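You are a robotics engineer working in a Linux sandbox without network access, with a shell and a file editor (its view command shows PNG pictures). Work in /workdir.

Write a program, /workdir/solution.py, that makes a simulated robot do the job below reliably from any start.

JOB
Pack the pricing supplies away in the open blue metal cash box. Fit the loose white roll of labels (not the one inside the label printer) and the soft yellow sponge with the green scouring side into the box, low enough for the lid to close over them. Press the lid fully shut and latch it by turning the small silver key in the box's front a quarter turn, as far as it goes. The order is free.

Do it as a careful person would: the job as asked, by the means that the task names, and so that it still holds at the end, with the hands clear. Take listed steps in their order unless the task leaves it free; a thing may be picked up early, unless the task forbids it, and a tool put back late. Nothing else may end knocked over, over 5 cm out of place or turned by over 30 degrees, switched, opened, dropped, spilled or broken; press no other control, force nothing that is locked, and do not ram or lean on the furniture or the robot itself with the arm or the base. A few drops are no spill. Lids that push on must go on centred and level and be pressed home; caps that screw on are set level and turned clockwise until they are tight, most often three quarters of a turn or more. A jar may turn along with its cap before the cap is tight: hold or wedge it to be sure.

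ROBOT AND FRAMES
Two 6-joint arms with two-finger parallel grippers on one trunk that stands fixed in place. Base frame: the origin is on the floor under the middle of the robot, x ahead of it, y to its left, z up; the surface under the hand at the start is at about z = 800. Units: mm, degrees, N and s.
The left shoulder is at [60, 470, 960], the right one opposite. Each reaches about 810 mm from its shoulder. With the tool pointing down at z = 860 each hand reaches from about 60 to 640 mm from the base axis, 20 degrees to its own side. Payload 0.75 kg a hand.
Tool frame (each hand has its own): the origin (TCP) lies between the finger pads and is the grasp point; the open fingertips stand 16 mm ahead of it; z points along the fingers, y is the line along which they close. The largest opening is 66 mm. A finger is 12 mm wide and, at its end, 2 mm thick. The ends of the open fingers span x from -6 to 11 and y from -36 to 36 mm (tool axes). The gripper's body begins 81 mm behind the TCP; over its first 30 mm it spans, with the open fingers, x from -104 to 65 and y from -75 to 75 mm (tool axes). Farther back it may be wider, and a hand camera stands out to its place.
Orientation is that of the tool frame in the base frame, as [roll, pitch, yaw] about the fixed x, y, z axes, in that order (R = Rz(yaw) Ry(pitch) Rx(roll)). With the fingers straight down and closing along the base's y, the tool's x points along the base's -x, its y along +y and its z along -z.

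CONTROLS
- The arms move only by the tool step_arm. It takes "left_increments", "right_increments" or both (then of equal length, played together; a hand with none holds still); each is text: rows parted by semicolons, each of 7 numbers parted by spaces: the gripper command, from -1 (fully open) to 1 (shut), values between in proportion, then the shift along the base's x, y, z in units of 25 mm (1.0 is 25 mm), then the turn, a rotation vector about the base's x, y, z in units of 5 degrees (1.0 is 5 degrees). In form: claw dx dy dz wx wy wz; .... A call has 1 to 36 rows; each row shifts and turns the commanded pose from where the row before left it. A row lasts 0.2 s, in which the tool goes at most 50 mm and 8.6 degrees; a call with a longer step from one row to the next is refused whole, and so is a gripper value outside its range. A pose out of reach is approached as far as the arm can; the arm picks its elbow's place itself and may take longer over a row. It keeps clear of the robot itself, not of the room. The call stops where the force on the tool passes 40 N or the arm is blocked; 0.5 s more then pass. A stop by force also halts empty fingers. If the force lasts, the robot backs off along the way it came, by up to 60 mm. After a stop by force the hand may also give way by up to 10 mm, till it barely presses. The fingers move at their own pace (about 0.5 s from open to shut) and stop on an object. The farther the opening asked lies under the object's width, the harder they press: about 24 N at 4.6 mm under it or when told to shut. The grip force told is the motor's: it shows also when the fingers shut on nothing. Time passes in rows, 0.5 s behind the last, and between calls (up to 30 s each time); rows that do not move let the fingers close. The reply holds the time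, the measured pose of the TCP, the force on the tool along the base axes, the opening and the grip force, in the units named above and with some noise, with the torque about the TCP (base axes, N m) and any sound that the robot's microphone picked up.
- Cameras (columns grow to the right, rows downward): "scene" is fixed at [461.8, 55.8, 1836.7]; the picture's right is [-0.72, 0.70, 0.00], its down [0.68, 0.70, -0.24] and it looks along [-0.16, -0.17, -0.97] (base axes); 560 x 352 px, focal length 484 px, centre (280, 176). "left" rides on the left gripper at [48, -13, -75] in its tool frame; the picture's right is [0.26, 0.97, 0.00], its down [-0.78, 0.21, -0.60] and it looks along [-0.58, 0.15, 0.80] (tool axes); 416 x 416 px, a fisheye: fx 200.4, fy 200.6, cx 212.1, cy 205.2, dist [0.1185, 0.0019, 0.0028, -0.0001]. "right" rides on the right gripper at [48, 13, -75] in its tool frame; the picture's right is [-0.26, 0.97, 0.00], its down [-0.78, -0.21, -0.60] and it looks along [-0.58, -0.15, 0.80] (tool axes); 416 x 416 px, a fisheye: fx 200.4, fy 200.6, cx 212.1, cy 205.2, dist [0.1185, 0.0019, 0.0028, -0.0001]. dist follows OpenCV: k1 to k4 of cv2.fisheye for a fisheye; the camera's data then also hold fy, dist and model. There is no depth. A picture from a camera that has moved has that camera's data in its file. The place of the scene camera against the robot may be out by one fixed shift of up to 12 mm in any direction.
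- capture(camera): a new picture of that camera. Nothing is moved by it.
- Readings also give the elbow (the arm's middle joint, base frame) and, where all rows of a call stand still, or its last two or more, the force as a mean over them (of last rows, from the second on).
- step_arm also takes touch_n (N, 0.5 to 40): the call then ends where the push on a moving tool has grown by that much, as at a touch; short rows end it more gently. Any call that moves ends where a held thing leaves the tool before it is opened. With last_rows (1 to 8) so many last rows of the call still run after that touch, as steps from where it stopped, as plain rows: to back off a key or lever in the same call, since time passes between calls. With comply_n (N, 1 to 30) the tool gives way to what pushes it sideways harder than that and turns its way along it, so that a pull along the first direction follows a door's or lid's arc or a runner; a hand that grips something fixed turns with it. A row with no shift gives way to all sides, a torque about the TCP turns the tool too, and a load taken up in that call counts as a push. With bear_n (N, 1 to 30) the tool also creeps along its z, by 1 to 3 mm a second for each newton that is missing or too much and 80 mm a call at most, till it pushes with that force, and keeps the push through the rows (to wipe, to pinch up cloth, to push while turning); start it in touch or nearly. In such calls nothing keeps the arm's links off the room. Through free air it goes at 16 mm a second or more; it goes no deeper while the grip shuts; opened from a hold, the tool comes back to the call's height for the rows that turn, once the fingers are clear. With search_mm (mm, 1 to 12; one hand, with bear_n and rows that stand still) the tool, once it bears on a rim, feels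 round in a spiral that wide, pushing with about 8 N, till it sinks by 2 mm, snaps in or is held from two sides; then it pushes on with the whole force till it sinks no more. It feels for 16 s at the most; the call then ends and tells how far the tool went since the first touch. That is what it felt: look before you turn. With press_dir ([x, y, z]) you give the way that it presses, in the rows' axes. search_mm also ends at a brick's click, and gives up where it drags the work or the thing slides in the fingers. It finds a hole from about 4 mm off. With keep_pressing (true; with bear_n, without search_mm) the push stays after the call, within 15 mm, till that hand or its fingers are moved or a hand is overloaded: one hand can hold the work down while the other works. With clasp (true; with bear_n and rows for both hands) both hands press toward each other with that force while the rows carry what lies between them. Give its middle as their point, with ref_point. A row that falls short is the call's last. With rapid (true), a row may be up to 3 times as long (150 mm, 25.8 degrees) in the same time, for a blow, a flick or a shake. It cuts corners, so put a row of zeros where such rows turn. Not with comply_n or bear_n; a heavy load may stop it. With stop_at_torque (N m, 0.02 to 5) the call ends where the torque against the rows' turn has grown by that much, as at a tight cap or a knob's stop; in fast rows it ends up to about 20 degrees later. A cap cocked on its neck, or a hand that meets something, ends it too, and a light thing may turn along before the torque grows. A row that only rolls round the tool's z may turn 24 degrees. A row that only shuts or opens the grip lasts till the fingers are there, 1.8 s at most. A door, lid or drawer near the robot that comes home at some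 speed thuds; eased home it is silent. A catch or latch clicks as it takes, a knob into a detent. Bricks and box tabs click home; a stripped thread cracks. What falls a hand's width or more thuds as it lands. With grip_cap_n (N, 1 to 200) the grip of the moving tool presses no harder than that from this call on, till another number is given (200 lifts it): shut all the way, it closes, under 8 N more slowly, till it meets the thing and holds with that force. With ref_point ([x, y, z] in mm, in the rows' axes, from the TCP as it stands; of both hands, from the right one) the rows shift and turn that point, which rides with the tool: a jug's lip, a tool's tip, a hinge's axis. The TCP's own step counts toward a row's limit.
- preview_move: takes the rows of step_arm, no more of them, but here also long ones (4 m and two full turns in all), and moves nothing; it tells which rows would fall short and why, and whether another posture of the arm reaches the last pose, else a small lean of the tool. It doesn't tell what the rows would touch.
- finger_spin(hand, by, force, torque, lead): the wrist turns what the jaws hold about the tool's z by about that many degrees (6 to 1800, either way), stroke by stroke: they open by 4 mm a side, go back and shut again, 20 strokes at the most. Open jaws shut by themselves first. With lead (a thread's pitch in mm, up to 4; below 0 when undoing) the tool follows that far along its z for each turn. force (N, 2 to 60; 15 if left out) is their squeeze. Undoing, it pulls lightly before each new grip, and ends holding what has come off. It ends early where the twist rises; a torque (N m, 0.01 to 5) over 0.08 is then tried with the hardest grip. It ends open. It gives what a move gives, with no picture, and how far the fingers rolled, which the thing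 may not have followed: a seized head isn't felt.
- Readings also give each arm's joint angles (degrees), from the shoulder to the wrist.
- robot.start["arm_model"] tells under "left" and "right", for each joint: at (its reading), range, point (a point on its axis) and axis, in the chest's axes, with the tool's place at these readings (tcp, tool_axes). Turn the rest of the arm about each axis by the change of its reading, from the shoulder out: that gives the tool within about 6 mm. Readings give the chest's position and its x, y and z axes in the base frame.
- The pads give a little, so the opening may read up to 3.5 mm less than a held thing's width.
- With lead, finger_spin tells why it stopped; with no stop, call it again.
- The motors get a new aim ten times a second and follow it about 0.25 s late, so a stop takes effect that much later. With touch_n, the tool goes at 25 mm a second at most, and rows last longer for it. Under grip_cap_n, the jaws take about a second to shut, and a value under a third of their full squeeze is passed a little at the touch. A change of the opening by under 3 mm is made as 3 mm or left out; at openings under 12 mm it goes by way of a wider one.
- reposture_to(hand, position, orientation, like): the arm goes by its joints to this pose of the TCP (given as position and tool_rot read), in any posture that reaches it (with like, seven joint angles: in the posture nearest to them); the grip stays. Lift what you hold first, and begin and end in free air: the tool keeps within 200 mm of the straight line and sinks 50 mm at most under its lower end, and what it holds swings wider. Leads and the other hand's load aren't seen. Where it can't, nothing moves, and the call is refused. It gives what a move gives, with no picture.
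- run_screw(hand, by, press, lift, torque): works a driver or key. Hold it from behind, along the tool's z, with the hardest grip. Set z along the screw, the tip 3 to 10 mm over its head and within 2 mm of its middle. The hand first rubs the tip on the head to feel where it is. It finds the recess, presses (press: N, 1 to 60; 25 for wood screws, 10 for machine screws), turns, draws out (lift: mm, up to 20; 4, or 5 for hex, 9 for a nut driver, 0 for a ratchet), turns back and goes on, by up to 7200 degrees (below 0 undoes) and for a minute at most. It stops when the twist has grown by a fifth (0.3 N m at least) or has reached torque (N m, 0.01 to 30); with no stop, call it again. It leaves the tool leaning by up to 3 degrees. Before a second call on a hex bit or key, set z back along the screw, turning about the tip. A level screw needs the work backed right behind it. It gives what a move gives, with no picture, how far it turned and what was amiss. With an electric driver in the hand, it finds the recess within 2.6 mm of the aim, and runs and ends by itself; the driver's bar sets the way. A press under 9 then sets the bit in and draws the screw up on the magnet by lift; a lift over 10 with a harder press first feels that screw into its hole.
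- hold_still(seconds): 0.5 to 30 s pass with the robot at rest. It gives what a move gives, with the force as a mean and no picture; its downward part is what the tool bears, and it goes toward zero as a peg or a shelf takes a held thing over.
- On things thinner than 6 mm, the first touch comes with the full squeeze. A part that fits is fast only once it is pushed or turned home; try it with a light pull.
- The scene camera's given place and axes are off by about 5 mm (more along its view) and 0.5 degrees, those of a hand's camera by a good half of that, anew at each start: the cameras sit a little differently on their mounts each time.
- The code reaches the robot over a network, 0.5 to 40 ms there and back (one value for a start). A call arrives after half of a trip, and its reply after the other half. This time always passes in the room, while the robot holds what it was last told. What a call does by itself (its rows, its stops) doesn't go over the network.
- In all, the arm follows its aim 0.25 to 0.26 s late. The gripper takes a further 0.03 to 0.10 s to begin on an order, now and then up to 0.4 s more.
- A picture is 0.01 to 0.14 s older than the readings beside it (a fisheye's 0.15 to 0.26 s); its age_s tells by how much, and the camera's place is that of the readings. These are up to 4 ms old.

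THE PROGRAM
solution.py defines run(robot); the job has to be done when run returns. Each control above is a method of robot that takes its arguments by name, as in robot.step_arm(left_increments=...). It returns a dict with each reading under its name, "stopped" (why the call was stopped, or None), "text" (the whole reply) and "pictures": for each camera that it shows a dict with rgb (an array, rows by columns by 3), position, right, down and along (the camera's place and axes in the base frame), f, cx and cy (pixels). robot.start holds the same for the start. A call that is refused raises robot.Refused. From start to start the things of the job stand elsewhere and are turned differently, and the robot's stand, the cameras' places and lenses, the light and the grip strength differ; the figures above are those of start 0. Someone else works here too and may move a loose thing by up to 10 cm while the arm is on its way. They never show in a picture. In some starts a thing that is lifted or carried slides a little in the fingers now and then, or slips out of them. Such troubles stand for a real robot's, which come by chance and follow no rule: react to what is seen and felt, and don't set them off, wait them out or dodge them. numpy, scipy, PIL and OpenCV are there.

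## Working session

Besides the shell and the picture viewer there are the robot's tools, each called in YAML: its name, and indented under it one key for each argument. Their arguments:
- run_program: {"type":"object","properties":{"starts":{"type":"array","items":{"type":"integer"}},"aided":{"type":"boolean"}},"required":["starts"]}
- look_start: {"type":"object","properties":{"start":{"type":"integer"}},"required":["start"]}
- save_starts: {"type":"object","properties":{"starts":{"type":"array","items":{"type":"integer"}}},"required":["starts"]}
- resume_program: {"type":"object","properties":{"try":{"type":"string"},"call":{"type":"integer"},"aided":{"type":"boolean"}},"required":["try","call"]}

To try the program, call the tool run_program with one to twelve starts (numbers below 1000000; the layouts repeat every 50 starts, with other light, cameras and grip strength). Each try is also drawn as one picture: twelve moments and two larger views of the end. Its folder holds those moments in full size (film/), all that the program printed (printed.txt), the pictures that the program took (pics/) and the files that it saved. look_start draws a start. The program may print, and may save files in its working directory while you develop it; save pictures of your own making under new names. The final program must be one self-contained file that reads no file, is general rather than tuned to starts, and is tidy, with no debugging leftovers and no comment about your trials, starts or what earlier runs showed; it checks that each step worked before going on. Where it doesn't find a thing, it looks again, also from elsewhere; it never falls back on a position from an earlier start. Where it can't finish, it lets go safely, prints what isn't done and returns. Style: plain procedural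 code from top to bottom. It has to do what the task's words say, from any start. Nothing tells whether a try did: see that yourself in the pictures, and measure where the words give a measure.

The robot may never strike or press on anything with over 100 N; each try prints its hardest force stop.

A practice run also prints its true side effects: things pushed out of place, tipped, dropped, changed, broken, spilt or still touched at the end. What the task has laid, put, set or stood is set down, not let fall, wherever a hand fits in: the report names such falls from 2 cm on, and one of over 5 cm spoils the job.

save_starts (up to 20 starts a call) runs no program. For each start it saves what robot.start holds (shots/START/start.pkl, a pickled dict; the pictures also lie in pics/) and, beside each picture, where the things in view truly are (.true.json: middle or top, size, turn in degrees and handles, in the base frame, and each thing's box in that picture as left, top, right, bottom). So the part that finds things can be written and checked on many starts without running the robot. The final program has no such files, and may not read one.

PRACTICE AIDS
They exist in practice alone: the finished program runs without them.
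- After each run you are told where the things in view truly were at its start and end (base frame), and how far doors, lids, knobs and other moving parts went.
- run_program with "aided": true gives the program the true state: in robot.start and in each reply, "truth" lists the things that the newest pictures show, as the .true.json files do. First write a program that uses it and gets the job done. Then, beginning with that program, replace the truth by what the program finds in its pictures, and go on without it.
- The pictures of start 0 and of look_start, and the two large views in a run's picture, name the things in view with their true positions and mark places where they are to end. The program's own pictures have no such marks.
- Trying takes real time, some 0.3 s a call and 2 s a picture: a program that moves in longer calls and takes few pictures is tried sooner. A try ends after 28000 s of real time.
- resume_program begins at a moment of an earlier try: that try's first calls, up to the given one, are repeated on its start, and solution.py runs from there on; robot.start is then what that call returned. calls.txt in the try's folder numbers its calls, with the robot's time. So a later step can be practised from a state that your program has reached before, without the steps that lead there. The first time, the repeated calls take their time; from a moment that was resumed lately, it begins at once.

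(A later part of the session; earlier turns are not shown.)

```bash
cd /workdir; cat dev/p1_core.py dev/p2_arm.py
```

```text
import numpy as np
import cv2
from scipy.spatial.transform import Rotation

TABLE = 800.0
UP = np.array([0.0, 0.0, 1.0])

# Box frame: origin on the table under its middle, x toward the hinge, y to the left.
BOX_X, BOX_Y, BOX_H, HINGE_H, LID_H, LID_OPEN = 85.0, 125.0, 52.0, 53.0, 30.0, 105.0
KEY = np.array([-108.0, 0.0, 27.0])
ROLL_R, ROLL_H, CORE_R = 29.0, 62.0, 12.0
SPONGE = np.array([46.5, 31.5, 31.0])  # half its length, half its width, its height
FLOOR = 3.0
CARRY = dict(roll=72.0, sponge=84.0)  # how high each is lifted to pass over the box's wall
SQUEEZE = dict(roll=20, sponge=6)


# ---------------------------------------------------------------- geometry

def unit(v):
    v = np.asarray(v, float)
    return v / (np.linalg.norm(v, axis=-1, keepdims=True) + 1e-12)


def turn(degrees):
    return cv2.Rodrigues(np.radians(np.asarray(degrees, float)))[0]


def turn_of(R):
    return np.degrees(Rotation.from_matrix(R).as_rotvec())


def frame(p=(0, 0, 0), R=None):
    T = np.eye(4)
    T[:3, 3] = p
    if R is not None:
        T[:3, :3] = R
    return T


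def inv(T):
    return frame(-T[:3, :3].T @ T[:3, 3], T[:3, :3].T)


def apply(T, points):
    return np.asarray(points, float) @ T[:3, :3].T + T[:3, 3]


def nudge(x):
    return frame(x[:3], turn(x[3:6]))


def axes(z, y):
    z = unit(z)
    y = unit(np.asarray(y, float) - z * np.dot(y, z))
    return np.column_stack([np.cross(y, z), y, z])


def flat(x, y, yaw, z=TABLE):
    return frame([x, y, z], turn([0, 0, yaw]))


def yaw_of(v):
    return np.degrees(np.arctan2(v[1], v[0]))


def lid_frame(angle):
    """Lid in the box frame: origin on the hinge, the shut lid lies along -x."""
    return frame([BOX_X, 0, HINGE_H], turn([0, angle, 0]))


# ---------------------------------------------------------------- pictures

def camera_frame(pic):
    u, _, v = np.linalg.svd(np.column_stack([pic["right"], pic["down"], pic["along"]]))
    return frame(pic["position"], u @ v)


def project(pic, X):
    if pic.get("model") == "fisheye":
        r = np.hypot(X[..., 0], X[..., 1]) + 1e-9
        t = np.minimum(np.arctan2(r, X[..., 2]), 1.7)
        k = pic["dist"]
        s = t * (1 + k[0] * t**2 + k[1] * t**4 + k[2] * t**6 + k[3] * t**8) / r
    else:
        s = 1 / np.maximum(X[..., 2], 1.0)
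    return np.stack([pic["cx"] + pic["f"] * X[..., 0] * s,
                     pic["cy"] + pic.get("fy", pic["f"]) * X[..., 1] * s], -1)


def rays(pic, uv):
    uv = np.asarray(uv, float)
    x = (uv[..., 0] - pic["cx"]) / pic["f"]
    y = (uv[..., 1] - pic["cy"]) / pic.get("fy", pic["f"])
    if pic.get("model") != "fisheye":
        return unit(np.stack([x, y, np.ones_like(x)], -1))
    d = np.hypot(x, y) + 1e-9
    t, k = d.copy(), pic["dist"]
    for _ in range(8):
        t -= ((t * (1 + k[0] * t**2 + k[1] * t**4 + k[2] * t**6 + k[3] * t**8) - d)
              / (1 + 3 * k[0] * t**2 + 5 * k[1] * t**4 + 7 * k[2] * t**6 + 9 * k[3] * t**8))
    return np.stack([x / d * np.sin(t), y / d * np.sin(t), np.cos(t)], -1)


def on_level(pic, camera, uv, z):
    d = rays(pic, uv) @ camera[:3, :3].T
    return camera[:3, 3] + d * ((z - camera[2, 3]) / np.minimum(d[..., 2], -1e-3))[..., None]


def sample(image, uv):
    uv = np.asarray(uv, np.float32)
    shape = uv.shape[:-1]
    uv = uv.reshape(-1, shape[-1], 2)
    out = cv2.remap(image, uv[..., 0], uv[..., 1], cv2.INTER_LINEAR, borderMode=cv2.BORDER_CONSTANT)
    return out.reshape(shape + image.shape[2:])


def prepare(pic):
    """Adds the colour measures that the searches use."""
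    rgb = cv2.GaussianBlur(pic["rgb"].astype(np.float32), (0, 0), 0.6)
    r, g, b = rgb[..., 0], rgb[..., 1], rgb[..., 2]
    view = dict(pic, smooth=rgb, camera=camera_frame(pic))
    view["blue"] = np.clip(((b - g - 0.5 * np.abs(g - r)) / (b + 25) - 0.09) / 0.22, 0, 1)
    view["green"] = np.clip(((g - np.maximum(r, b)) / (g + 15) - 0.07) / 0.18, 0, 1)
    view["yellow"] = np.clip(((np.minimum(r, g) - b) / (g + 25) - 0.15) / 0.2, 0, 1) \
        * np.clip(((g + 3) / (r + 3) - 0.72) / 0.08, 0, 1)
    view["free"] = np.zeros(r.shape, np.float32)
    view["free"][2:-2, 2:-2] = 1
    if pic.get("model") == "fisheye":
        rows, cols = np.indices(r.shape)
        view["free"][np.hypot(cols - pic["cx"], rows - pic["cy"]) > 232] = 0
    return view


def cover(view, points, grow=0):
    """Mask of the convex hull of points given in the camera frame."""
    points = np.asarray(points, float)
    pairs = np.linspace(points[:, None], points[None, :], 5).reshape(-1, 3)
    hull = cv2.convexHull(np.clip(project(view, pairs), -3000, 3000).astype(np.float32))
    mask = np.zeros(view["free"].shape, np.uint8)
    cv2.fillConvexPoly(mask, np.int32(np.round(hull)), 1)
    if grow:
        mask = cv2.dilate(mask, cv2.getStructuringElement(cv2.MORPH_ELLIPSE, (2 * grow + 1,) * 2))
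    return mask > 0


# ---------------------------------------------------------------- fitting outlines

def find_edges(view, measure, uv, normal, reach):
    """Along each outward normal: where the measure drops, to a fraction of a pixel."""
    t = np.arange(-reach - 4, reach + 4.01, 0.5)
    line = uv[:, None] + t[None, :, None] * normal[:, None]
    values, free = sample(measure, line), sample(view["free"], line)
    total = np.cumsum(np.pad(values, ((0, 0), (1, 0))), 1)
    k = np.arange(8, len(t) - 8)
    drop = (total[:, k] - total[:, k - 5] - total[:, k + 6] + total[:, k + 1]) / 5
    usable = np.minimum(np.minimum(free[:, k - 5], free[:, k + 5]), free[:, k]) > 0.99
    best = np.argmax(drop * usable * np.exp(-0.5 * (t[k] / reach) ** 2), 1)
    rows = np.arange(len(uv))
    strength = (drop * usable)[rows, best]
    fine = np.arange(-3, 3.01, 0.5)
    colours = sample(view["smooth"], uv[:, None] + (t[k][best][:, None] + fine)[..., None] * normal[:, None])
    way = colours[:, :3].mean(1) - colours[:, -3:].mean(1)
    slope = np.maximum(-np.diff(np.einsum("ijk,ik->ij", colours, unit(way)), axis=1), 0) ** 2 + 1e-9
    offset = t[k][best] + (slope * (fine[1:] - 0.25)).sum(1) / slope.sum(1)
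    return offset, strength, sample(view["free"], uv[None])[0] > 0.99


def fit_outline(view, measure, outline, place, x, doubt, reaches, least=0.25):
    """Moves a model till its outline lies on the picture's edges.

    outline(x) gives model points, points a little along the outline and points inside it;
    place(x, points) takes them to the camera frame. doubt is the spread or covariance of x.
    """
    size = len(x)
    x = np.append(np.asarray(x, float), 0.0)  # the last value is the blur's shift of all edges
    prior, doubt = x.copy(), np.asarray(doubt, float)
    trust = np.diag(np.append(np.zeros(size), 4.0))
    trust[:size, :size] = np.linalg.inv(doubt if doubt.ndim == 2 else np.diag(doubt**2))
    failed = dict(x=prior[:size], share=0.0, count=0)
    for reach in reaches:
        points, ahead, inside = outline(x[:size])
        if len(points) < 8:
            return failed
        uv = project(view, place(x[:size], points))
        along = unit(project(view, place(x[:size], ahead)) - uv)
        normal = np.stack([along[:, 1], -along[:, 0]], 1)
        outward = (normal * (uv - project(view, place(x[:size], inside)))).sum(1) > 0
        normal *= np.where(outward, 1, -1)[:, None]
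        offset, strength, seen = find_edges(view, measure, uv, normal, reach)
        good = strength > least
        if good.sum() < 8:
            return failed
        goal, normal, points = (uv + offset[:, None] * normal)[good], normal[good], points[good]

        def misses(x):
            return ((project(view, place(x[:size], points)) - goal) * normal).sum(1) + x[size]

        scale = max(0.7, reach / 4)
        for _ in range(4):
            miss = misses(x)
            J = np.stack([misses(x + 0.01 * e) - miss for e in np.eye(size + 1)], 1) / 0.01
            w = 1 / (1 + (miss / (1.5 * scale)) ** 2) ** 2 / (2.0 * scale) ** 2
            H = J.T @ (J * w[:, None]) + trust
            x = x - np.linalg.solve(H, J.T @ (w * miss) + trust @ (x - prior))
    near = np.abs(misses(x)) < 1.3
    return dict(x=x[:size], share=near.sum() / max(seen.sum(), near.sum(), 1), count=int(near.sum()),
                cov=np.linalg.inv(H)[:size, :size], edges=goal[near])


def block_outline(low, high, eye, step=6.0):
    """Outline of a block seen from eye, both in the block's frame."""
    low, high = np.asarray(low, float), np.asarray(high, float)
    points, ahead = [], []
    for a in range(3):
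        b, c = (a + 1) % 3, (a + 2) % 3
        for vb, faces_b in ((low[b], eye[b] < low[b]), (high[b], eye[b] > high[b])):
            for vc, faces_c in ((low[c], eye[c] < low[c]), (high[c], eye[c] > high[c])):
                if faces_b != faces_c:
                    s = np.arange(low[a] + 3, high[a] - 2.9, step)
                    p = np.zeros((len(s), 3))
                    p[:, a], p[:, b], p[:, c] = s, vb, vc
                    points.append(p)
                    ahead.append(p + np.eye(3)[a])
    if not points:
        return np.zeros((3, 0, 3))
    points = np.vstack(points)
    return np.array([points, np.vstack(ahead), points + unit((low + high) / 2 - points)])


def corners(low, high):
    return np.array([[x, y, z] for x in (low[0], high[0]) for y in (low[1], high[1]) for z in (low[2], high[2])])


def hits_block(low, high, eye, ways):
    ways = np.where(np.abs(ways) < 1e-9, 1e-9, ways)
    a, b = (np.asarray(low) - eye) / ways, (np.asarray(high) - eye) / ways
    leave = np.maximum(a, b).min(-1)
    return (np.minimum(a, b).max(-1) < leave) & (leave > 0)


def box_blocks(angle):
    return [(np.eye(4), np.array([-BOX_X, -BOX_Y, 0]), np.array([BOX_X, BOX_Y, BOX_H])),
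            (lid_frame(angle), np.array([-2 * BOX_X, -BOX_Y, 0]), np.array([0, BOX_Y, LID_H]))]


def box_outline(eye, angle):
    """Outline of body and lid together, in the box frame."""
    blocks, parts = box_blocks(angle), []
    for (T, low, high), (other, other_low, other_high) in (blocks, blocks[::-1]):
        part = apply(T, block_outline(low, high, apply(inv(T), eye)))
        beyond = apply(inv(other), 3 * part[0] - 2 * part[2])
        other_eye = apply(inv(other), eye)
        parts.append(part[:, ~hits_block(other_low, other_high, other_eye, beyond - other_eye)])
    return np.concatenate(parts, 1)


# ---------------------------------------------------------------- the arms

HANDS = ("left", "right")
JOINTS = [0, 1, 3, 4, 5, 6]
FRICTION = np.array([0.12, 1.0, 0.38, 0.15, 0.12, 0.15])  # degrees by which a joint trails its aim
TOOL_AXES = np.array([[0.0, 0, 1], [0, 1, 0], [-1, 0, 0]])
TIP = np.array([3.0, 0.0, 16.0])  # the middle of the fingers' end, in the tool frame
X, Y, Z = np.eye(3)

arms = {}
world = {}


class Trouble(Exception):
    """A step did not work out."""


def set_up(robot):
    """The belief holds, for each arm, 6 joint offsets, 4 sags and 3 camera turns; then the box's pose."""
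    world.clear()
    arm_doubt = [1.2, 0.7, 0.7, 2.0, 2.0, 2.2, 0.05, 0.1, 0.4, 0.4, 0.3, 0.3, 0.3]
    world.update(robot=robot, lid=LID_OPEN, things={}, set_down=set(), scene_shift=np.zeros(3), belief=np.zeros(30),
                 cov=np.diag(np.square(arm_doubt * 2 + [15.0, 15.0, 1.5, 2.0])))
    for index, hand in enumerate(HANDS):
        model = robot.start["arm_model"][hand]
        shoulder, elbow, wrist = np.array(model["point"])[[1, 3, 5]]
        upper, fore = elbow - shoulder, wrist - elbow
        side = 1 if hand == "right" else -1
        eye = np.array([-0.577, -0.153 * side, 0.8025])
        across = np.array([-0.256 * side, 0.9667, 0.0])
        arms[hand] = dict(
            side=side, part=slice(13 * index, 13 * index + 13), limits=np.array(model["range"])[JOINTS],
            shoulder=shoulder + robot.start["chest position"], upper=np.linalg.norm(upper),
            fore=np.linalg.norm(fore), hand=np.linalg.norm(model["tcp"] - wrist),
            crank=model["at"][3] - np.degrees(np.arccos(unit(upper) @ unit(fore))),
            nominal=frame([48.2, 12.8 * side, -75.5], axes(eye, np.cross(eye, across))), mounts=[],
            aim=read_frame(robot.start, hand), droop=np.zeros(6), way=np.zeros(6), grip=-1.0, load=None, tuned=False)
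        arms[hand]["mount"] = arms[hand]["nominal"]
    take_readings(robot.start)


def read_frame(reply, hand):
    return frame(reply[hand + "_position"],
                 Rotation.from_euler("xyz", reply[hand + "_tool_rot"], degrees=True).as_matrix())


def take_readings(reply):
    for hand, arm in arms.items():
        told = np.array(reply[hand + "_joint angles"])[JOINTS]
        q = inverse(hand, read_frame(reply, hand), told)
        arm["q"] = q if q is not None and np.abs(q - told).max() < 1 else told
        arm["width"] = reply[hand + "_width"]
        arm["force"] = np.array(reply.get(hand + "_mean force", reply[hand + "_force"]))
    return reply


def forward(hand, q):
    """Tool frame, elbow, wrist and the joints' axes at these angles."""
    arm = arms[hand]
    swing = turn(Z * arm["side"] * q[0])
    elbow = arm["shoulder"] + arm["upper"] * (swing @ turn(Y * (q[1] - 90 + arm["crank"])))[:, 0]
    fore = swing @ turn(Y * (q[1] + q[2] - 90))
    wrist = elbow + arm["fore"] * fore[:, 0]
    rolled = fore @ turn(X * arm["side"] * q[3])
    R = rolled @ turn(Y * q[4]) @ turn(X * arm["side"] * q[5]) @ TOOL_AXES
    hinges = np.array([Z * arm["side"], swing[:, 1], swing[:, 1], fore[:, 0] * arm["side"],
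                       rolled[:, 1], R[:, 2] * arm["side"]])
    return frame(wrist + arm["hand"] * R[:, 2], R), elbow, wrist, hinges


def inverse(hand, T, like=None):
    arm = arms[hand]
    d = T[:3, 3] - arm["hand"] * T[:3, 2] - arm["shoulder"]
    a, b, span = arm["upper"], arm["fore"], np.linalg.norm(d)
    if not 20 < span < a + b:
        return None
    bend = np.degrees(np.arccos((span**2 - a**2 - b**2) / (2 * a * b)))
    rise = np.degrees(np.arcsin(d[2] / span) + np.arccos((span**2 + a**2 - b**2) / (2 * a * span)))
    first = [arm["side"] * yaw_of(d), 90 - arm["crank"] - rise, bend + arm["crank"]]
    W = (turn(Z * yaw_of(d)) @ turn(Y * (first[1] + first[2] - 90))).T @ T[:3, :3] @ TOOL_AXES.T
    last = np.degrees([arm["side"] * np.arctan2(W[1, 0], -W[2, 0]), np.arccos(np.clip(W[0, 0], -1, 1)),
                       arm["side"] * np.arctan2(W[0, 1], W[0, 2])])
    options = np.array([first + list(last), first + list(last * [1, -1, 1] + [180, 0, 180])])
    options[:, [3, 5]] = (options[:, [3, 5]] + 180) % 360 - 180
    return options[0 if like is None else np.argmin(np.abs(options - like).sum(1))]


def joint_errors(hand, q, belief):
    """By how much the links lie off the motors' angles: offsets, and sag under the arm's weight."""
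    values = belief[arms[hand]["part"]]
    T, elbow, wrist, hinges = forward(hand, q)
    shoulder, palm = arms[hand]["shoulder"], 0.6 * wrist + 0.4 * T[:3, 3]
    moments = np.array([1.3 * (elbow - shoulder) / 2 + (elbow + wrist) / 2 + 1.1 * palm - 2.1 * shoulder,
                        (wrist - elbow) / 2 + 1.1 * (palm - elbow), 1.1 * (palm - wrist), 1.1 * (palm - wrist)])
    torques = (np.cross(moments, -0.0098 * Z) * hinges[1:5]).sum(1)
    return values[:6] + np.concatenate([[0], values[6:10] * (torques - [6.5, 2.5, 0, 0]), [0]])


def tool(hand, q=None, belief=None):
    """Where the tool truly is."""
    q = arms[hand]["q"] if q is None else q
    return forward(hand, q + joint_errors(hand, q, world["belief"] if belief is None else belief))[0]


def angles_for(hand, T):
    """Motor angles that truly bring the tool to T; None where the arm can't take them well."""
    q = inverse(hand, T)
    if q is None:
        return None
    q = q - joint_errors(hand, q, world["belief"])
    low, high = arms[hand]["limits"].T
    return q if np.all(q > low + 4) and np.all(q < high - 4) and q[2] > 28 and q[4] > 10 else None


def send(hand, aims, rest, **options):
    arm, rows = arms[hand], []
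    for aim in aims:
        shift = aim[:3, 3] - arm["aim"][:3, 3]
        twist = turn_of(aim[:3, :3] @ arm["aim"][:3, :3].T)
        parts = int(max(np.linalg.norm(shift) / 48, np.linalg.norm(twist) / 8.2)) + 1
        rows += [[arm["grip"], *(shift / 25 / parts), *(twist / 5 / parts)]] * parts
        arm["aim"] = aim
    rows += [[arm["grip"], 0, 0, 0, 0, 0, 0]] * rest
    calls = (len(rows) - 1) // 36 + 1
    for chunk in np.array_split(np.array(rows), calls):
        text = "; ".join(" ".join("%.4f" % value for value in row) for row in chunk)
        reply = take_readings(world["robot"].step_arm(**{hand + "_increments": text}, **options))
        if reply["stopped"]:
            break
    if reply["stopped"]:
        arm["aim"], arm["way"] = read_frame(reply, hand), np.zeros(6)
    return reply


def follow(hand, path, free=True, rest=1, again=2, **options):
    """Drives through motor angles, leading each joint by its friction.

    In a stretched arm the friction alone can read as a great force, so there a stop is not taken at once.
    """
    arm, aims = arms[hand], []
    mark = arm["q"].copy()
    for q in path:
        moved = np.abs(q - mark) > 0.12
        arm["way"] = np.where(moved, np.sign(q - mark), arm["way"])
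        mark = np.where(moved, q, mark)
        aims.append(forward(hand, q + arm["droop"] + arm["way"] * FRICTION)[0])
    reply = send(hand, aims, rest, **options)
    if again and "force" in (reply["stopped"] or "") and arm["q"][2] < 55:
        reached = np.argmin(np.abs(np.array(path) - arm["q"]).sum(1))
        return follow(hand, path[min(reached + 1, len(path) - 1):], free, rest, again - 1, **options)
    if free and not reply["stopped"]:
        miss = path[-1] - arm["q"]
        if abs(arm["q"][4]) < 25:  # with a nearly straight wrist only the sum of its two rolls tells
            miss[[3, 5]] = (miss[3] + miss[5]) / 2
        arm["droop"] = np.clip(arm["droop"] + miss, -5, 5)
    return reply


def between(A, B, step):
    """Poses on the straight way from A to B, step mm apart at most."""
    twist = turn_of(B[:3, :3] @ A[:3, :3].T)
    count = int(max(np.linalg.norm(B[:3, 3] - A[:3, 3]) / step, np.linalg.norm(twist) / min(6, step / 2))) + 1
    return [frame(A[:3, 3] + (B[:3, 3] - A[:3, 3]) * t, turn(twist * t) @ A[:3, :3])
            for t in np.arange(1, count + 1) / count]


def path_through(hand, poses):
    path = [angles_for(hand, T) for T in poses]
    if any(q is None for q in path) or np.abs(np.diff(path, axis=0)).max(initial=0) > 60:
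        return None
    return path


def line(hand, goals, step=15.0, **options):
    """Straight moves through the goals."""
    poses = [tool(hand)]
    for goal in goals:
        poses += between(poses[-1], goal, step)
    path = path_through(hand, poses[1:])
    if path is None:
        raise Trouble("the %s arm can't reach that far" % hand)
    return follow(hand, path, **options)


def settle(hand, goal, within=1.2, tries=4):
    for _ in range(tries):
        if np.linalg.norm(tool(hand)[:3, 3] - goal[:3, 3]) < within:
            break
        line(hand, [goal])


def set_fingers(hand, width, force=200):
    """Opens or shuts to this width; a stop on the way is tried again."""
    arm = arms[hand]
    arm["grip"], aim = 1 - width / 33, arm["aim"]
    for _ in range(3):
        if not send(hand, [] if arm["aim"] is aim else [aim], 3, grip_cap_n=force)["stopped"]:
            break


def shifted(T, shift):
    return frame(T[:3, 3] + shift, T[:3, :3])


def tip_at(point, R):
    return frame(np.asarray(point, float) - R @ TIP, R)


def raise_hand(hand, rise):
    """Goes up, and toward the shoulder too where straight up is out of reach."""
    inward = unit((arms[hand]["shoulder"] - tool(hand)[:3, 3]) * [1, 1, 0])
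    for back in (0, 15, 30, 50):
        goal = shifted(tool(hand), rise * Z + back * inward)
        if angles_for(hand, goal) is not None:
            break
    return line(hand, [goal], 10)
```

```bash
cd /workdir; cat dev/p3_see.py dev/p4_things.py dev/p5_plan.py
```

```text
# ---------------------------------------------------------------- seeing the fingers and the box

FINGER_NEAR = [(-6.6, -30), (-2.5, 16.0), (8.1, 15.7), (24.4, -30)]  # x, z of the open finger's outline
FINGER_FAR = [(-10.7, -30), (-1.5, 14.2), (8.5, 14.2), (22.4, -30)]


def measure_mount(hand, view):
    """Finds from the open fingers' outline how the camera sits on the hand."""
    arm, parts = arms[hand], []
    for shape, y in ((FINGER_NEAR, 33 * arm["side"]), (FINGER_FAR, -33 * arm["side"])):
        c = np.array([[x, y, z] for x, z in shape])
        for a, b, t in ((c[0], c[1], np.linspace(0, 0.93, 14)), (c[1], c[2], np.linspace(0.25, 0.75, 5)),
                        (c[3], c[2], np.linspace(0, 0.9, 14))):
            p = a + (b - a) * t[:, None]
            parts.append([p, p + unit(b - a), p + unit(c.mean(0) - p)])
    outline = np.concatenate(parts, 1)
    dark = np.clip((105 - view["smooth"].max(2)) / 45, 0, 1) * (1 - view["blue"])
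    fit = fit_outline(view, dark, lambda x: outline, lambda x, p: apply(inv(shifted(arm["nominal"], x)), p),
                      np.zeros(3), [3, 3, 3], (14, 14, 8, 4, 2, 2))
    if fit["share"] > 0.7:
        arm["mounts"].append(fit["x"])
        arm["mount"] = shifted(arm["nominal"], np.median(arm["mounts"], 0))


def finger_blocks(width):
    """Corner points of the fingers and their carriages, in the tool frame."""
    blocks = []
    for s in (1, -1):
        blocks.append([[x, s * (width / 2 + y), z] for x, y, z in (
            (-2, 0, 16), (8, 0, 16), (8, 2, 16), (-2, 2, 16), (-13, 0, -56), (30, 0, -56), (30, 22, -50), (-13, 22, -50))])
        blocks.append([[x, s * (width / 2 + y), z] for x in (-12, 33) for y in (0, 32) for z in (-52, -80)])
    return np.array(blocks)


def eye_frame(hand, belief):
    """The hand's pose as its camera has it; the camera itself is this times the mount."""
    return tool(hand, None, belief) @ frame(R=turn(belief[arms[hand]["part"]][10:]))


def look(camera, pic=None):
    view = prepare(pic or world["robot"].capture(camera=camera)["pictures"][camera])
    view["hand"] = camera if camera in HANDS else None
    hidden = view["smooth"].max(2) < 60
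    if view["hand"]:
        arm = arms[camera]
        if arm["width"] > 65 and len(arm["mounts"]) < 7:
            measure_mount(camera, view)
        view["camera"] = eye_frame(camera, world["belief"]) @ arm["mount"]
        hidden = np.any([cover(view, apply(inv(arm["mount"]), block), 7)
                         for block in finger_blocks(arm["width"])], 0) & (view["smooth"].max(2) < 110)
        if arm["load"]:
            view["free"][cover(view, apply(inv(arm["mount"]), arm["load"]["points"][::2]), 14)] = 0
    else:
        view["camera"] = shifted(view["camera"], world["scene_shift"])
    view["free"][hidden & (view["blue"] < 0.5) & (view["green"] < 0.5)] = 0
    return view


def box_frame(belief=None):
    x, y, yaw, rise = (world["belief"] if belief is None else belief)[26:]
    return flat(x, y, yaw, TABLE + rise)


def search_box(view):
    """Lays the box over the picture's blue at many places and turns; gives the best as x, y, yaw."""
    across = np.linspace(-BOX_Y + 6, BOX_Y - 6, 9)
    body = [[x, y, BOX_H] for x in np.linspace(-BOX_X + 6, BOX_X - 6, 7) for y in across]
    lid = [[-a, y, LID_H / 2] for a in np.linspace(20, 2 * BOX_X - 6, 5) for y in across]
    points = np.vstack([body, apply(lid_frame(world["lid"]), lid)])
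    votes = cv2.GaussianBlur((view["blue"] - 0.4) * view["free"], (0, 0), 1.5)
    places = np.mgrid[300:721:10, -350:351:10, 0:1].reshape(3, -1).T
    best, to_camera = (0.15, None), inv(view["camera"])
    for yaw in np.arange(-30, 31, 5):
        scores = sample(votes, project(view, apply(to_camera, places[:, None] + apply(flat(0, 0, yaw), points)))).mean(1)
        if scores.max() > best[0]:
            best = (scores.max(), [*places[scores.argmax(), :2], yaw])
    return best[1]


def fit_box_from_above(view, guess):
    def outline(x):
        return box_outline(apply(inv(flat(*x)), view["camera"][:3, 3]), world["lid"])

    return fit_outline(view, view["blue"], outline, lambda x, p: apply(inv(view["camera"]) @ flat(*x), p),
                       [*guess, box_frame()[2, 3]], [30, 30, 10, 1 if world["scene_shift"].any() else 15],
                       (12, 8, 5, 3, 3))


def doubt_box(spread, yaw_spread):
    world["cov"][[26, 27, 28], [26, 27, 28]] += np.square([spread, spread, yaw_spread])


def sight_box(view):
    """Fits the box in a hand's picture, and learns from it the box's place and the arm's errors."""
    hand, belief, cov = view["hand"], world["belief"], world["cov"]
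    mount = arms[hand]["mount"]

    def seen_from_box(belief):
        return inv(box_frame(belief)) @ eye_frame(hand, belief)

    expected = seen_from_box(belief)
    changes = [inv(expected) @ seen_from_box(belief + 0.01 * e) for e in np.eye(len(belief))]
    J = np.array([[*T[:3, 3], *turn_of(T[:3, :3])] for T in changes]).T / 0.01
    spread = J @ cov @ J.T + np.diag(np.square([1.5] * 3 + [0.4] * 3))
    fit = max((fit_outline(view, view["blue"],
                           lambda x: box_outline((expected @ nudge(x) @ mount)[:3, 3], world["lid"]),
                           lambda x, p: apply(inv(expected @ nudge(x) @ mount), p), np.zeros(6), spread, reaches)
               for reaches in ((30, 30, 20, 12, 6, 3, 3), (12, 8, 5, 3, 3))), key=lambda fit: fit["count"])
    if fit["share"] < 0.6 or fit["count"] < 40 or fit["x"] @ np.linalg.solve(spread, fit["x"]) > 60:
        return None
    gain = cov @ J.T @ np.linalg.inv(spread)
    world["belief"] = belief + gain @ fit["x"]
    world["cov"] = cov - gain @ (spread - fit["cov"]) @ gain.T
    eye = eye_frame(hand, world["belief"])
    view["camera"] = eye @ mount
    return eye @ inv(expected @ nudge(fit["x"]))


# ---------------------------------------------------------------- seeing the roll and the sponge

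def overhead(view, z, window, step):
    """Points on a level within window (x from, x to, y from, y to), and their pixels."""
    grid = np.mgrid[window[0]:window[1]:step, window[2]:window[3]:step, z:z + 1][..., 0].transpose(1, 2, 0)
    return grid, project(view, apply(inv(view["camera"]), grid))


def offsets(step, reach=75):
    count = int(reach / step)
    return np.mgrid[-count:count + 1, -count:count + 1] * float(step)


def mean_over(image, mask):
    return cv2.filter2D(image, -1, (mask / mask.sum()).astype(np.float32))


def circle(radius, z, count=36):
    a = np.linspace(0, 2 * np.pi, count, endpoint=False)
    return np.array([np.column_stack([r * np.cos(a + da), r * np.sin(a + da), np.full(count, z)])
                     for r, da in ((radius, 0), (radius, 0.05), (radius - 1, 0))])


def find_standing_roll(view, window, floor):
    """A dark core in an even white ring that is brighter than its surroundings."""
    grid, uv = overhead(view, floor + ROLL_H, window, 3)
    white, r = sample(view["smooth"].min(2), uv), np.hypot(*offsets(3, 45))
    ring = (r > 17) & (r < 25)
    level = mean_over(white, ring) + 10
    score = (cv2.erode(white, ring.astype(np.uint8)) - mean_over(white, r < 8)) / level
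    score *= np.clip((level / (mean_over(white, (r > 33) & (r < 45)) + 10) - 0.95) / 0.2, 0, 1)
    best = np.unravel_index(score.argmax(), score.shape)
    if score[best] < 0.3:
        return None
    dark = np.clip(1 - view["smooth"].min(2) / level[best], 0, 1)
    fit = fit_outline(dict(view, free=np.ones_like(dark)), dark, lambda x: circle(CORE_R, ROLL_H),
                      lambda x, p: apply(inv(view["camera"]), p + [x[0], x[1], floor]),
                      grid[best][:2], [8, 8], (6, 3, 2), 0.15)
    if fit["share"] < 0.6:
        return None
    return dict(pose=flat(*fit["x"], 0, floor), half=np.array([ROLL_R, ROLL_R]), height=ROLL_H, round=True)


def search_block(view, measure, window, z, half):
    """The place and turn at which a rectangle is best filled, with little around it."""
    grid, uv = overhead(view, z, window, 4)
    free, image = sample(view["free"], uv), sample(measure * view["free"], uv)
    u, v = offsets(4)
    best = (0.0, None)
    for yaw in range(0, 180, 10):
        c, s = np.cos(np.radians(yaw)), np.sin(np.radians(yaw))
        out = np.maximum(np.abs(c * u + s * v) - half[0], np.abs(c * v - s * u) - half[1])
        inside, around = out < -2, (out > 4) & (out < 16)
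        score = (mean_over(image, inside) / np.maximum(mean_over(free, inside), 0.7)
                 - 1.2 * mean_over(image, around) / np.maximum(mean_over(free, around), 0.5))
        if score.max() > best[0]:
            best = (score.max(), [*grid[np.unravel_index(score.argmax(), score.shape)][:2], yaw])
    return best


def find_sponge(view, window, floor):
    """A green or yellow block, flat or on its long side."""
    measure = np.maximum(view["green"], view["yellow"])
    length, width, thick = SPONGE
    for half, height, top in (((length, width), thick, view["green"]), ((length, width), thick, measure),
                              ((length, thick / 2), 2 * width, measure)):
        score, guess = search_block(view, top, window, floor + height - 4, half)
        if score < 0.65:
            continue

        def outline(x):
            eye = apply(inv(flat(*x)), view["camera"][:3, 3])
            return block_outline([-half[0], -half[1], 2], [*half, height], eye, 4.0)

        fit = fit_outline(view, measure, outline, lambda x, p: apply(inv(view["camera"]) @ flat(*x), p),
                          [*guess, floor], [12, 12, 10, 2], (12, 8, 4, 3))
        if fit["share"] > 0.5:
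            return dict(pose=flat(*fit["x"][:3], floor), half=np.array(half), height=height, round=False)
    return None


# ---------------------------------------------------------------- keeping clear

def cage(*rings):
    """Points on the edges of a body given by its cross-sections (x from, x to, y from, y to, z)."""
    rings = np.array([[[x0, y0, z], [x1, y0, z], [x1, y1, z], [x0, y1, z]] for x0, x1, y0, y1, z in rings], float)
    starts = np.vstack([*rings, *rings[:-1]])
    ends = np.vstack([*np.roll(rings, 1, 1), *rings[1:]])
    return np.vstack([np.linspace(a, b, int(np.linalg.norm(b - a) / 9) + 2)[:-1] for a, b in zip(starts, ends)]
                     + [rings[-1]])


FINGER = cage((-2, 8, 0, 2, 16), (-6, 14, 0, 9, -2), (-22, 31, 0, 25, -42), (-18, 28, 0, 25, -76))
BODY = np.vstack([cage((-23, 23, -76, 76, -76), (-23, 23, -76, 76, -97)),
                  cage((30, 66, -23, 23, -72), (30, 66, -23, 23, -90)),
                  cage((-112, -62, -24, 24, -100), (-112, -35, -24, 24, -135)),
                  cage((-35, 30, -25, 25, -90), (-35, 35, -35, 35, -220))])


def hand_points(width):
    finger = FINGER + Y * width / 2
    return np.vstack([finger, finger * [1, -1, 1], BODY])


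def block_gap(points, low, high):
    out = np.maximum(np.asarray(low) - points, points - np.asarray(high))
    return (np.linalg.norm(np.maximum(out, 0), axis=1) + np.minimum(out.max(1), 0)).min()


def thing_points(thing):
    """Points on a thing's outside, in its own frame."""
    if thing["round"]:
        return np.vstack([circle(ROLL_R, z, 20)[0] for z in (0, ROLL_H)])
    x, y = thing["half"]
    return cage((-x, x, -y, y, 0), (-x, x, -y, y, thing["height"]))


def gap_to_things(points, but=None):
    return min([block_gap(apply(inv(thing["pose"]), points), [*-thing["half"], 0], [*thing["half"], thing["height"]])
                for name, thing in world["things"].items() if name != but] + [100.0])


def gap_to_box(points):
    points = apply(inv(box_frame()), points)
    out = np.abs(points[:, :2]) - [BOX_X, BOX_Y]
    beside = np.linalg.norm(np.maximum(out, 0), axis=1) - np.minimum(out.max(1) + 2, 0)
    walls = np.hypot(beside, np.maximum(points[:, 2] - BOX_H, 0)).min()
    lid = block_gap(apply(inv(lid_frame(world["lid"])), points), [-2 * BOX_X - 8, -BOX_Y, 0], [0, BOX_Y, LID_H])
    return min(walls, lid, block_gap(points, KEY - 13, KEY + [23, 13, 13]))


def room(T, width, but=None):
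    """The gripper's least distance from the box, the things and, but for its fingers, the table."""
    points = apply(T, hand_points(width))
    return min(gap_to_box(points), gap_to_things(points, but), apply(T, BODY)[:, 2].min() - box_frame()[2, 3])


def clutter_under(T):
    """How much of the gripper would stand before other coloured things in the scene's picture."""
    view = world["scene"]
    points = apply(T, hand_points(66))
    return sample(view["clutter"], project(view, apply(inv(view["camera"]), points))[None]).mean()


def strain(hand, poses):
    """Grows as the arm nears its limits at one of these poses; infinite where it can't reach."""
    path = [angles_for(hand, T) for T in poses]
    if any(q is None for q in path) or np.abs(np.diff(path, axis=0)).max(initial=0) > 120:
        return np.inf
    return max(np.maximum([52 - q[2], 44 - q[2], 30 - q[4], q[4] - 108, abs(q[3]) - 120, abs(q[5]) - 120], 0)
               @ [0.4, 1.5, 0.5, 0.3, 0.2, 0.2] for q in path)


def rest_pose(hand):
    return frame([240, -400 * arms[hand]["side"], 1060], axes(-Z, Y))


def travel(hand, goal):
    """Goes through free air by the simplest route that keeps clear of the box and high over the table."""
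    arm, start = arms[hand], tool(hand)
    points, step = hand_points(arm["width"]), 20.0 if arm["load"] else 35.0

    def gaps(T):
        placed = apply(T, points)
        load = gap_to_box(apply(T, arm["load"]["points"])) + 9 if arm["load"] else 100
        return np.array([gap_to_box(placed), placed[:, 2].min() - TABLE - 62, load])

    ends = [(T[:3, 3], gaps(T) - 4) for T in (start, goal)]

    def spare(T):
        needed = np.min([gap + 0.15 * np.linalg.norm(T[:3, 3] - p) for p, gap in ends] + [[25] * 3], 0)
        return (gaps(T) - needed).min()

    middle, best = frame([270, -220 * arm["side"], 1040], axes(-Z, Y)), (-np.inf, None)
    leave = [[]] + [[shifted(start, way)] for way in (50 * Z, -70 * start[:3, 2], [-50, 0, 100])]
    arrive = [[]] + [[shifted(goal, way)] for way in (50 * Z, -70 * goal[:3, 2], [-50, 0, 100])]
    for stops in sorted((a + via + b for via in ([], [middle]) for a in leave for b in arrive), key=len):
        postures = [arm["q"]] + [angles_for(hand, T) for T in stops + [goal]]
        if any(q is None for q in postures):
            continue
        path = []
        for a, b in zip(postures, postures[1:]):
            length = np.linalg.norm(np.diff([tool(hand, q)[:3, 3] for q in np.linspace(a, b, 5)], axis=0), axis=1).sum()
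            path += list(np.linspace(a, b, int(max(length, 5 * np.abs(b - a).max()) / step) + 2)[1:])
        least = min(spare(tool(hand, q)) for q in path)
        if least > best[0]:
            best = (least, path)
        if least >= 0:
            break
    if best[0] < -10:
        raise Trouble("the %s arm finds no free way" % hand)
    reply = follow(hand, best[1], rest=2)
    if reply["stopped"]:
        raise Trouble("the %s arm was stopped: %s" % (hand, reply["stopped"]))


def park(hand):
    if np.linalg.norm(tool(hand)[:3, 3] - rest_pose(hand)[:3, 3]) > 40:
        travel(hand, rest_pose(hand))


# ---------------------------------------------------------------- planning a carry

def tip_height(thing):
    return max(8.0, thing["height"] - 38)


def grips_for(thing):
    """Ways to hold the thing, each as a cost and the tool in the thing's frame.

    A sponge that lies flat is as wide as the fingers open, so it is taken across a corner.
    """
    for tilt in (0, 12, 24, 34, 44):
        for side in (1, -1):
            if thing["half"][1] > 30:
                back = unit([-1, side, 0])
                point, cost = [-48, 33 * side, 0] - 17 * back, 0.4 * tilt + 1.5 * max(0, tilt - 24)
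                across = np.cross(back, Z)
            else:
                back, point, cost, across = -X, np.zeros(3), 0.4 * tilt + 6 * (side < 0), Y * side
            slope = np.tan(np.radians(tilt))
            yield cost, tip_at(point + tip_height(thing) * Z - 12 * slope * back, axes(-Z - slope * back, across))


def hover(thing, grip, above):
    """The gripping pose raised till the fingertips are this far above the thing."""
    return shifted(grip, Z * (thing["height"] - tip_height(thing) + above))


def inside_box(thing, pose):
    """By how much a thing at this pose (in the box frame) keeps off the walls and the lock."""
    points = apply(pose, thing_points(thing))
    lock = block_gap(points * [1, 1, 0], [-BOX_X, -22, 0], [-BOX_X + 26, 22, 0])
    return min((np.array([BOX_X, BOX_Y]) - 2 - np.abs(points[:, :2])).min(), lock)


def tightness(gap):
    return 0.25 * max(0, 23 - gap) ** 2


def best_pick(hand, name, grip):
    """The cost and the thing's frame for the best way to take it with this grip."""
    thing, options = world["things"][name], []
    outward = yaw_of(thing["pose"][:3, 3] - arms[hand]["shoulder"])
    for yaw in range(0, 360, 20 if thing["round"] else 180):
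        pose = thing["pose"] @ flat(0, 0, yaw, 0)
        T = pose @ grip
        cost = strain(hand, [T, hover(thing, T, 70), shifted(T, CARRY[name] * Z)])
        if np.isfinite(cost):
            cost += 0.5 * tightness(min(room(T, 66, name), room(hover(thing, T, 10), 66, name)))
            cost += 80 * clutter_under(T) + 3 * abs(np.sin(np.radians(yaw_of(pose[:3, 0]) - outward))) * thing["round"]
            cost += 0.03 * np.linalg.norm(turn_of(T[:3, :3] @ rest_pose(hand)[:3, :3].T))
            options.append((cost, yaw, pose))
    return min(options)[::2] if options else (np.inf, None)


def spots_in_box(name):
    """Places for the thing in the box, in the box frame, each with a cost; the roll keeps to the right."""
    thing, box = world["things"][name], box_frame()
    for x in range(-32, 25, 14):
        for y in range(-84, -50, 12) if name == "roll" else range(0, 73, 12):
            for yaw in range(-150, 151, 15):
                spot = flat(x, y, yaw, FLOOR)
                margin = min(inside_box(thing, spot), gap_to_things(apply(box @ spot, thing_points(thing)), name))
                if margin > 10:
                    yield spot, max(0, 22 - margin) + 0.01 * abs(yaw)


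def spots_between_hands(name):
    """Free places on the table before the box that both hands reach."""
    thing, box = world["things"][name], box_frame()
    for x, y, yaw in np.mgrid[-250:-169:20, -60:61:30, -120:121:20].reshape(3, -1).T:
        pose = flat(box[0, 3] + x, y, yaw, box[2, 3])
        points = apply(pose, thing_points(thing))
        if points[:, 0].min() > 230 and min(gap_to_box(points) - 35, gap_to_things(points, name)) > 30:
            yield inv(box) @ pose, 0.05 * abs(y - box[1, 3])


def best_place(hand, name, grip, spots):
    """The cost and the spot for the best way to set the thing down with this grip."""
    options = []
    for spot, cost in spots:
        T = box_frame() @ spot @ grip
        if inverse(hand, shifted(T, CARRY[name] * Z)) is not None:
            cost += strain(hand, [T, shifted(T, CARRY[name] * Z)])
            if np.isfinite(cost):
                cost += tightness(min(room(T, 66, name), room(shifted(T, CARRY[name] * Z), 66, name)))
                options.append((cost, len(options), spot))
    return min(options)[::2] if options else (np.inf, None)


def best_carry(name, spots):
    """The cost, the hand and the grip with which the thing is best brought to one of the spots."""
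    best = (np.inf, None, None)
    for grip_cost, grip in grips_for(world["things"][name]):
        for hand in HANDS:
            cost = grip_cost + best_pick(hand, name, grip)[0]
            if cost < best[0]:
                cost += best_place(hand, name, grip, spots)[0]
            if cost < best[0]:
                best = (cost, hand, grip)
    return best
```

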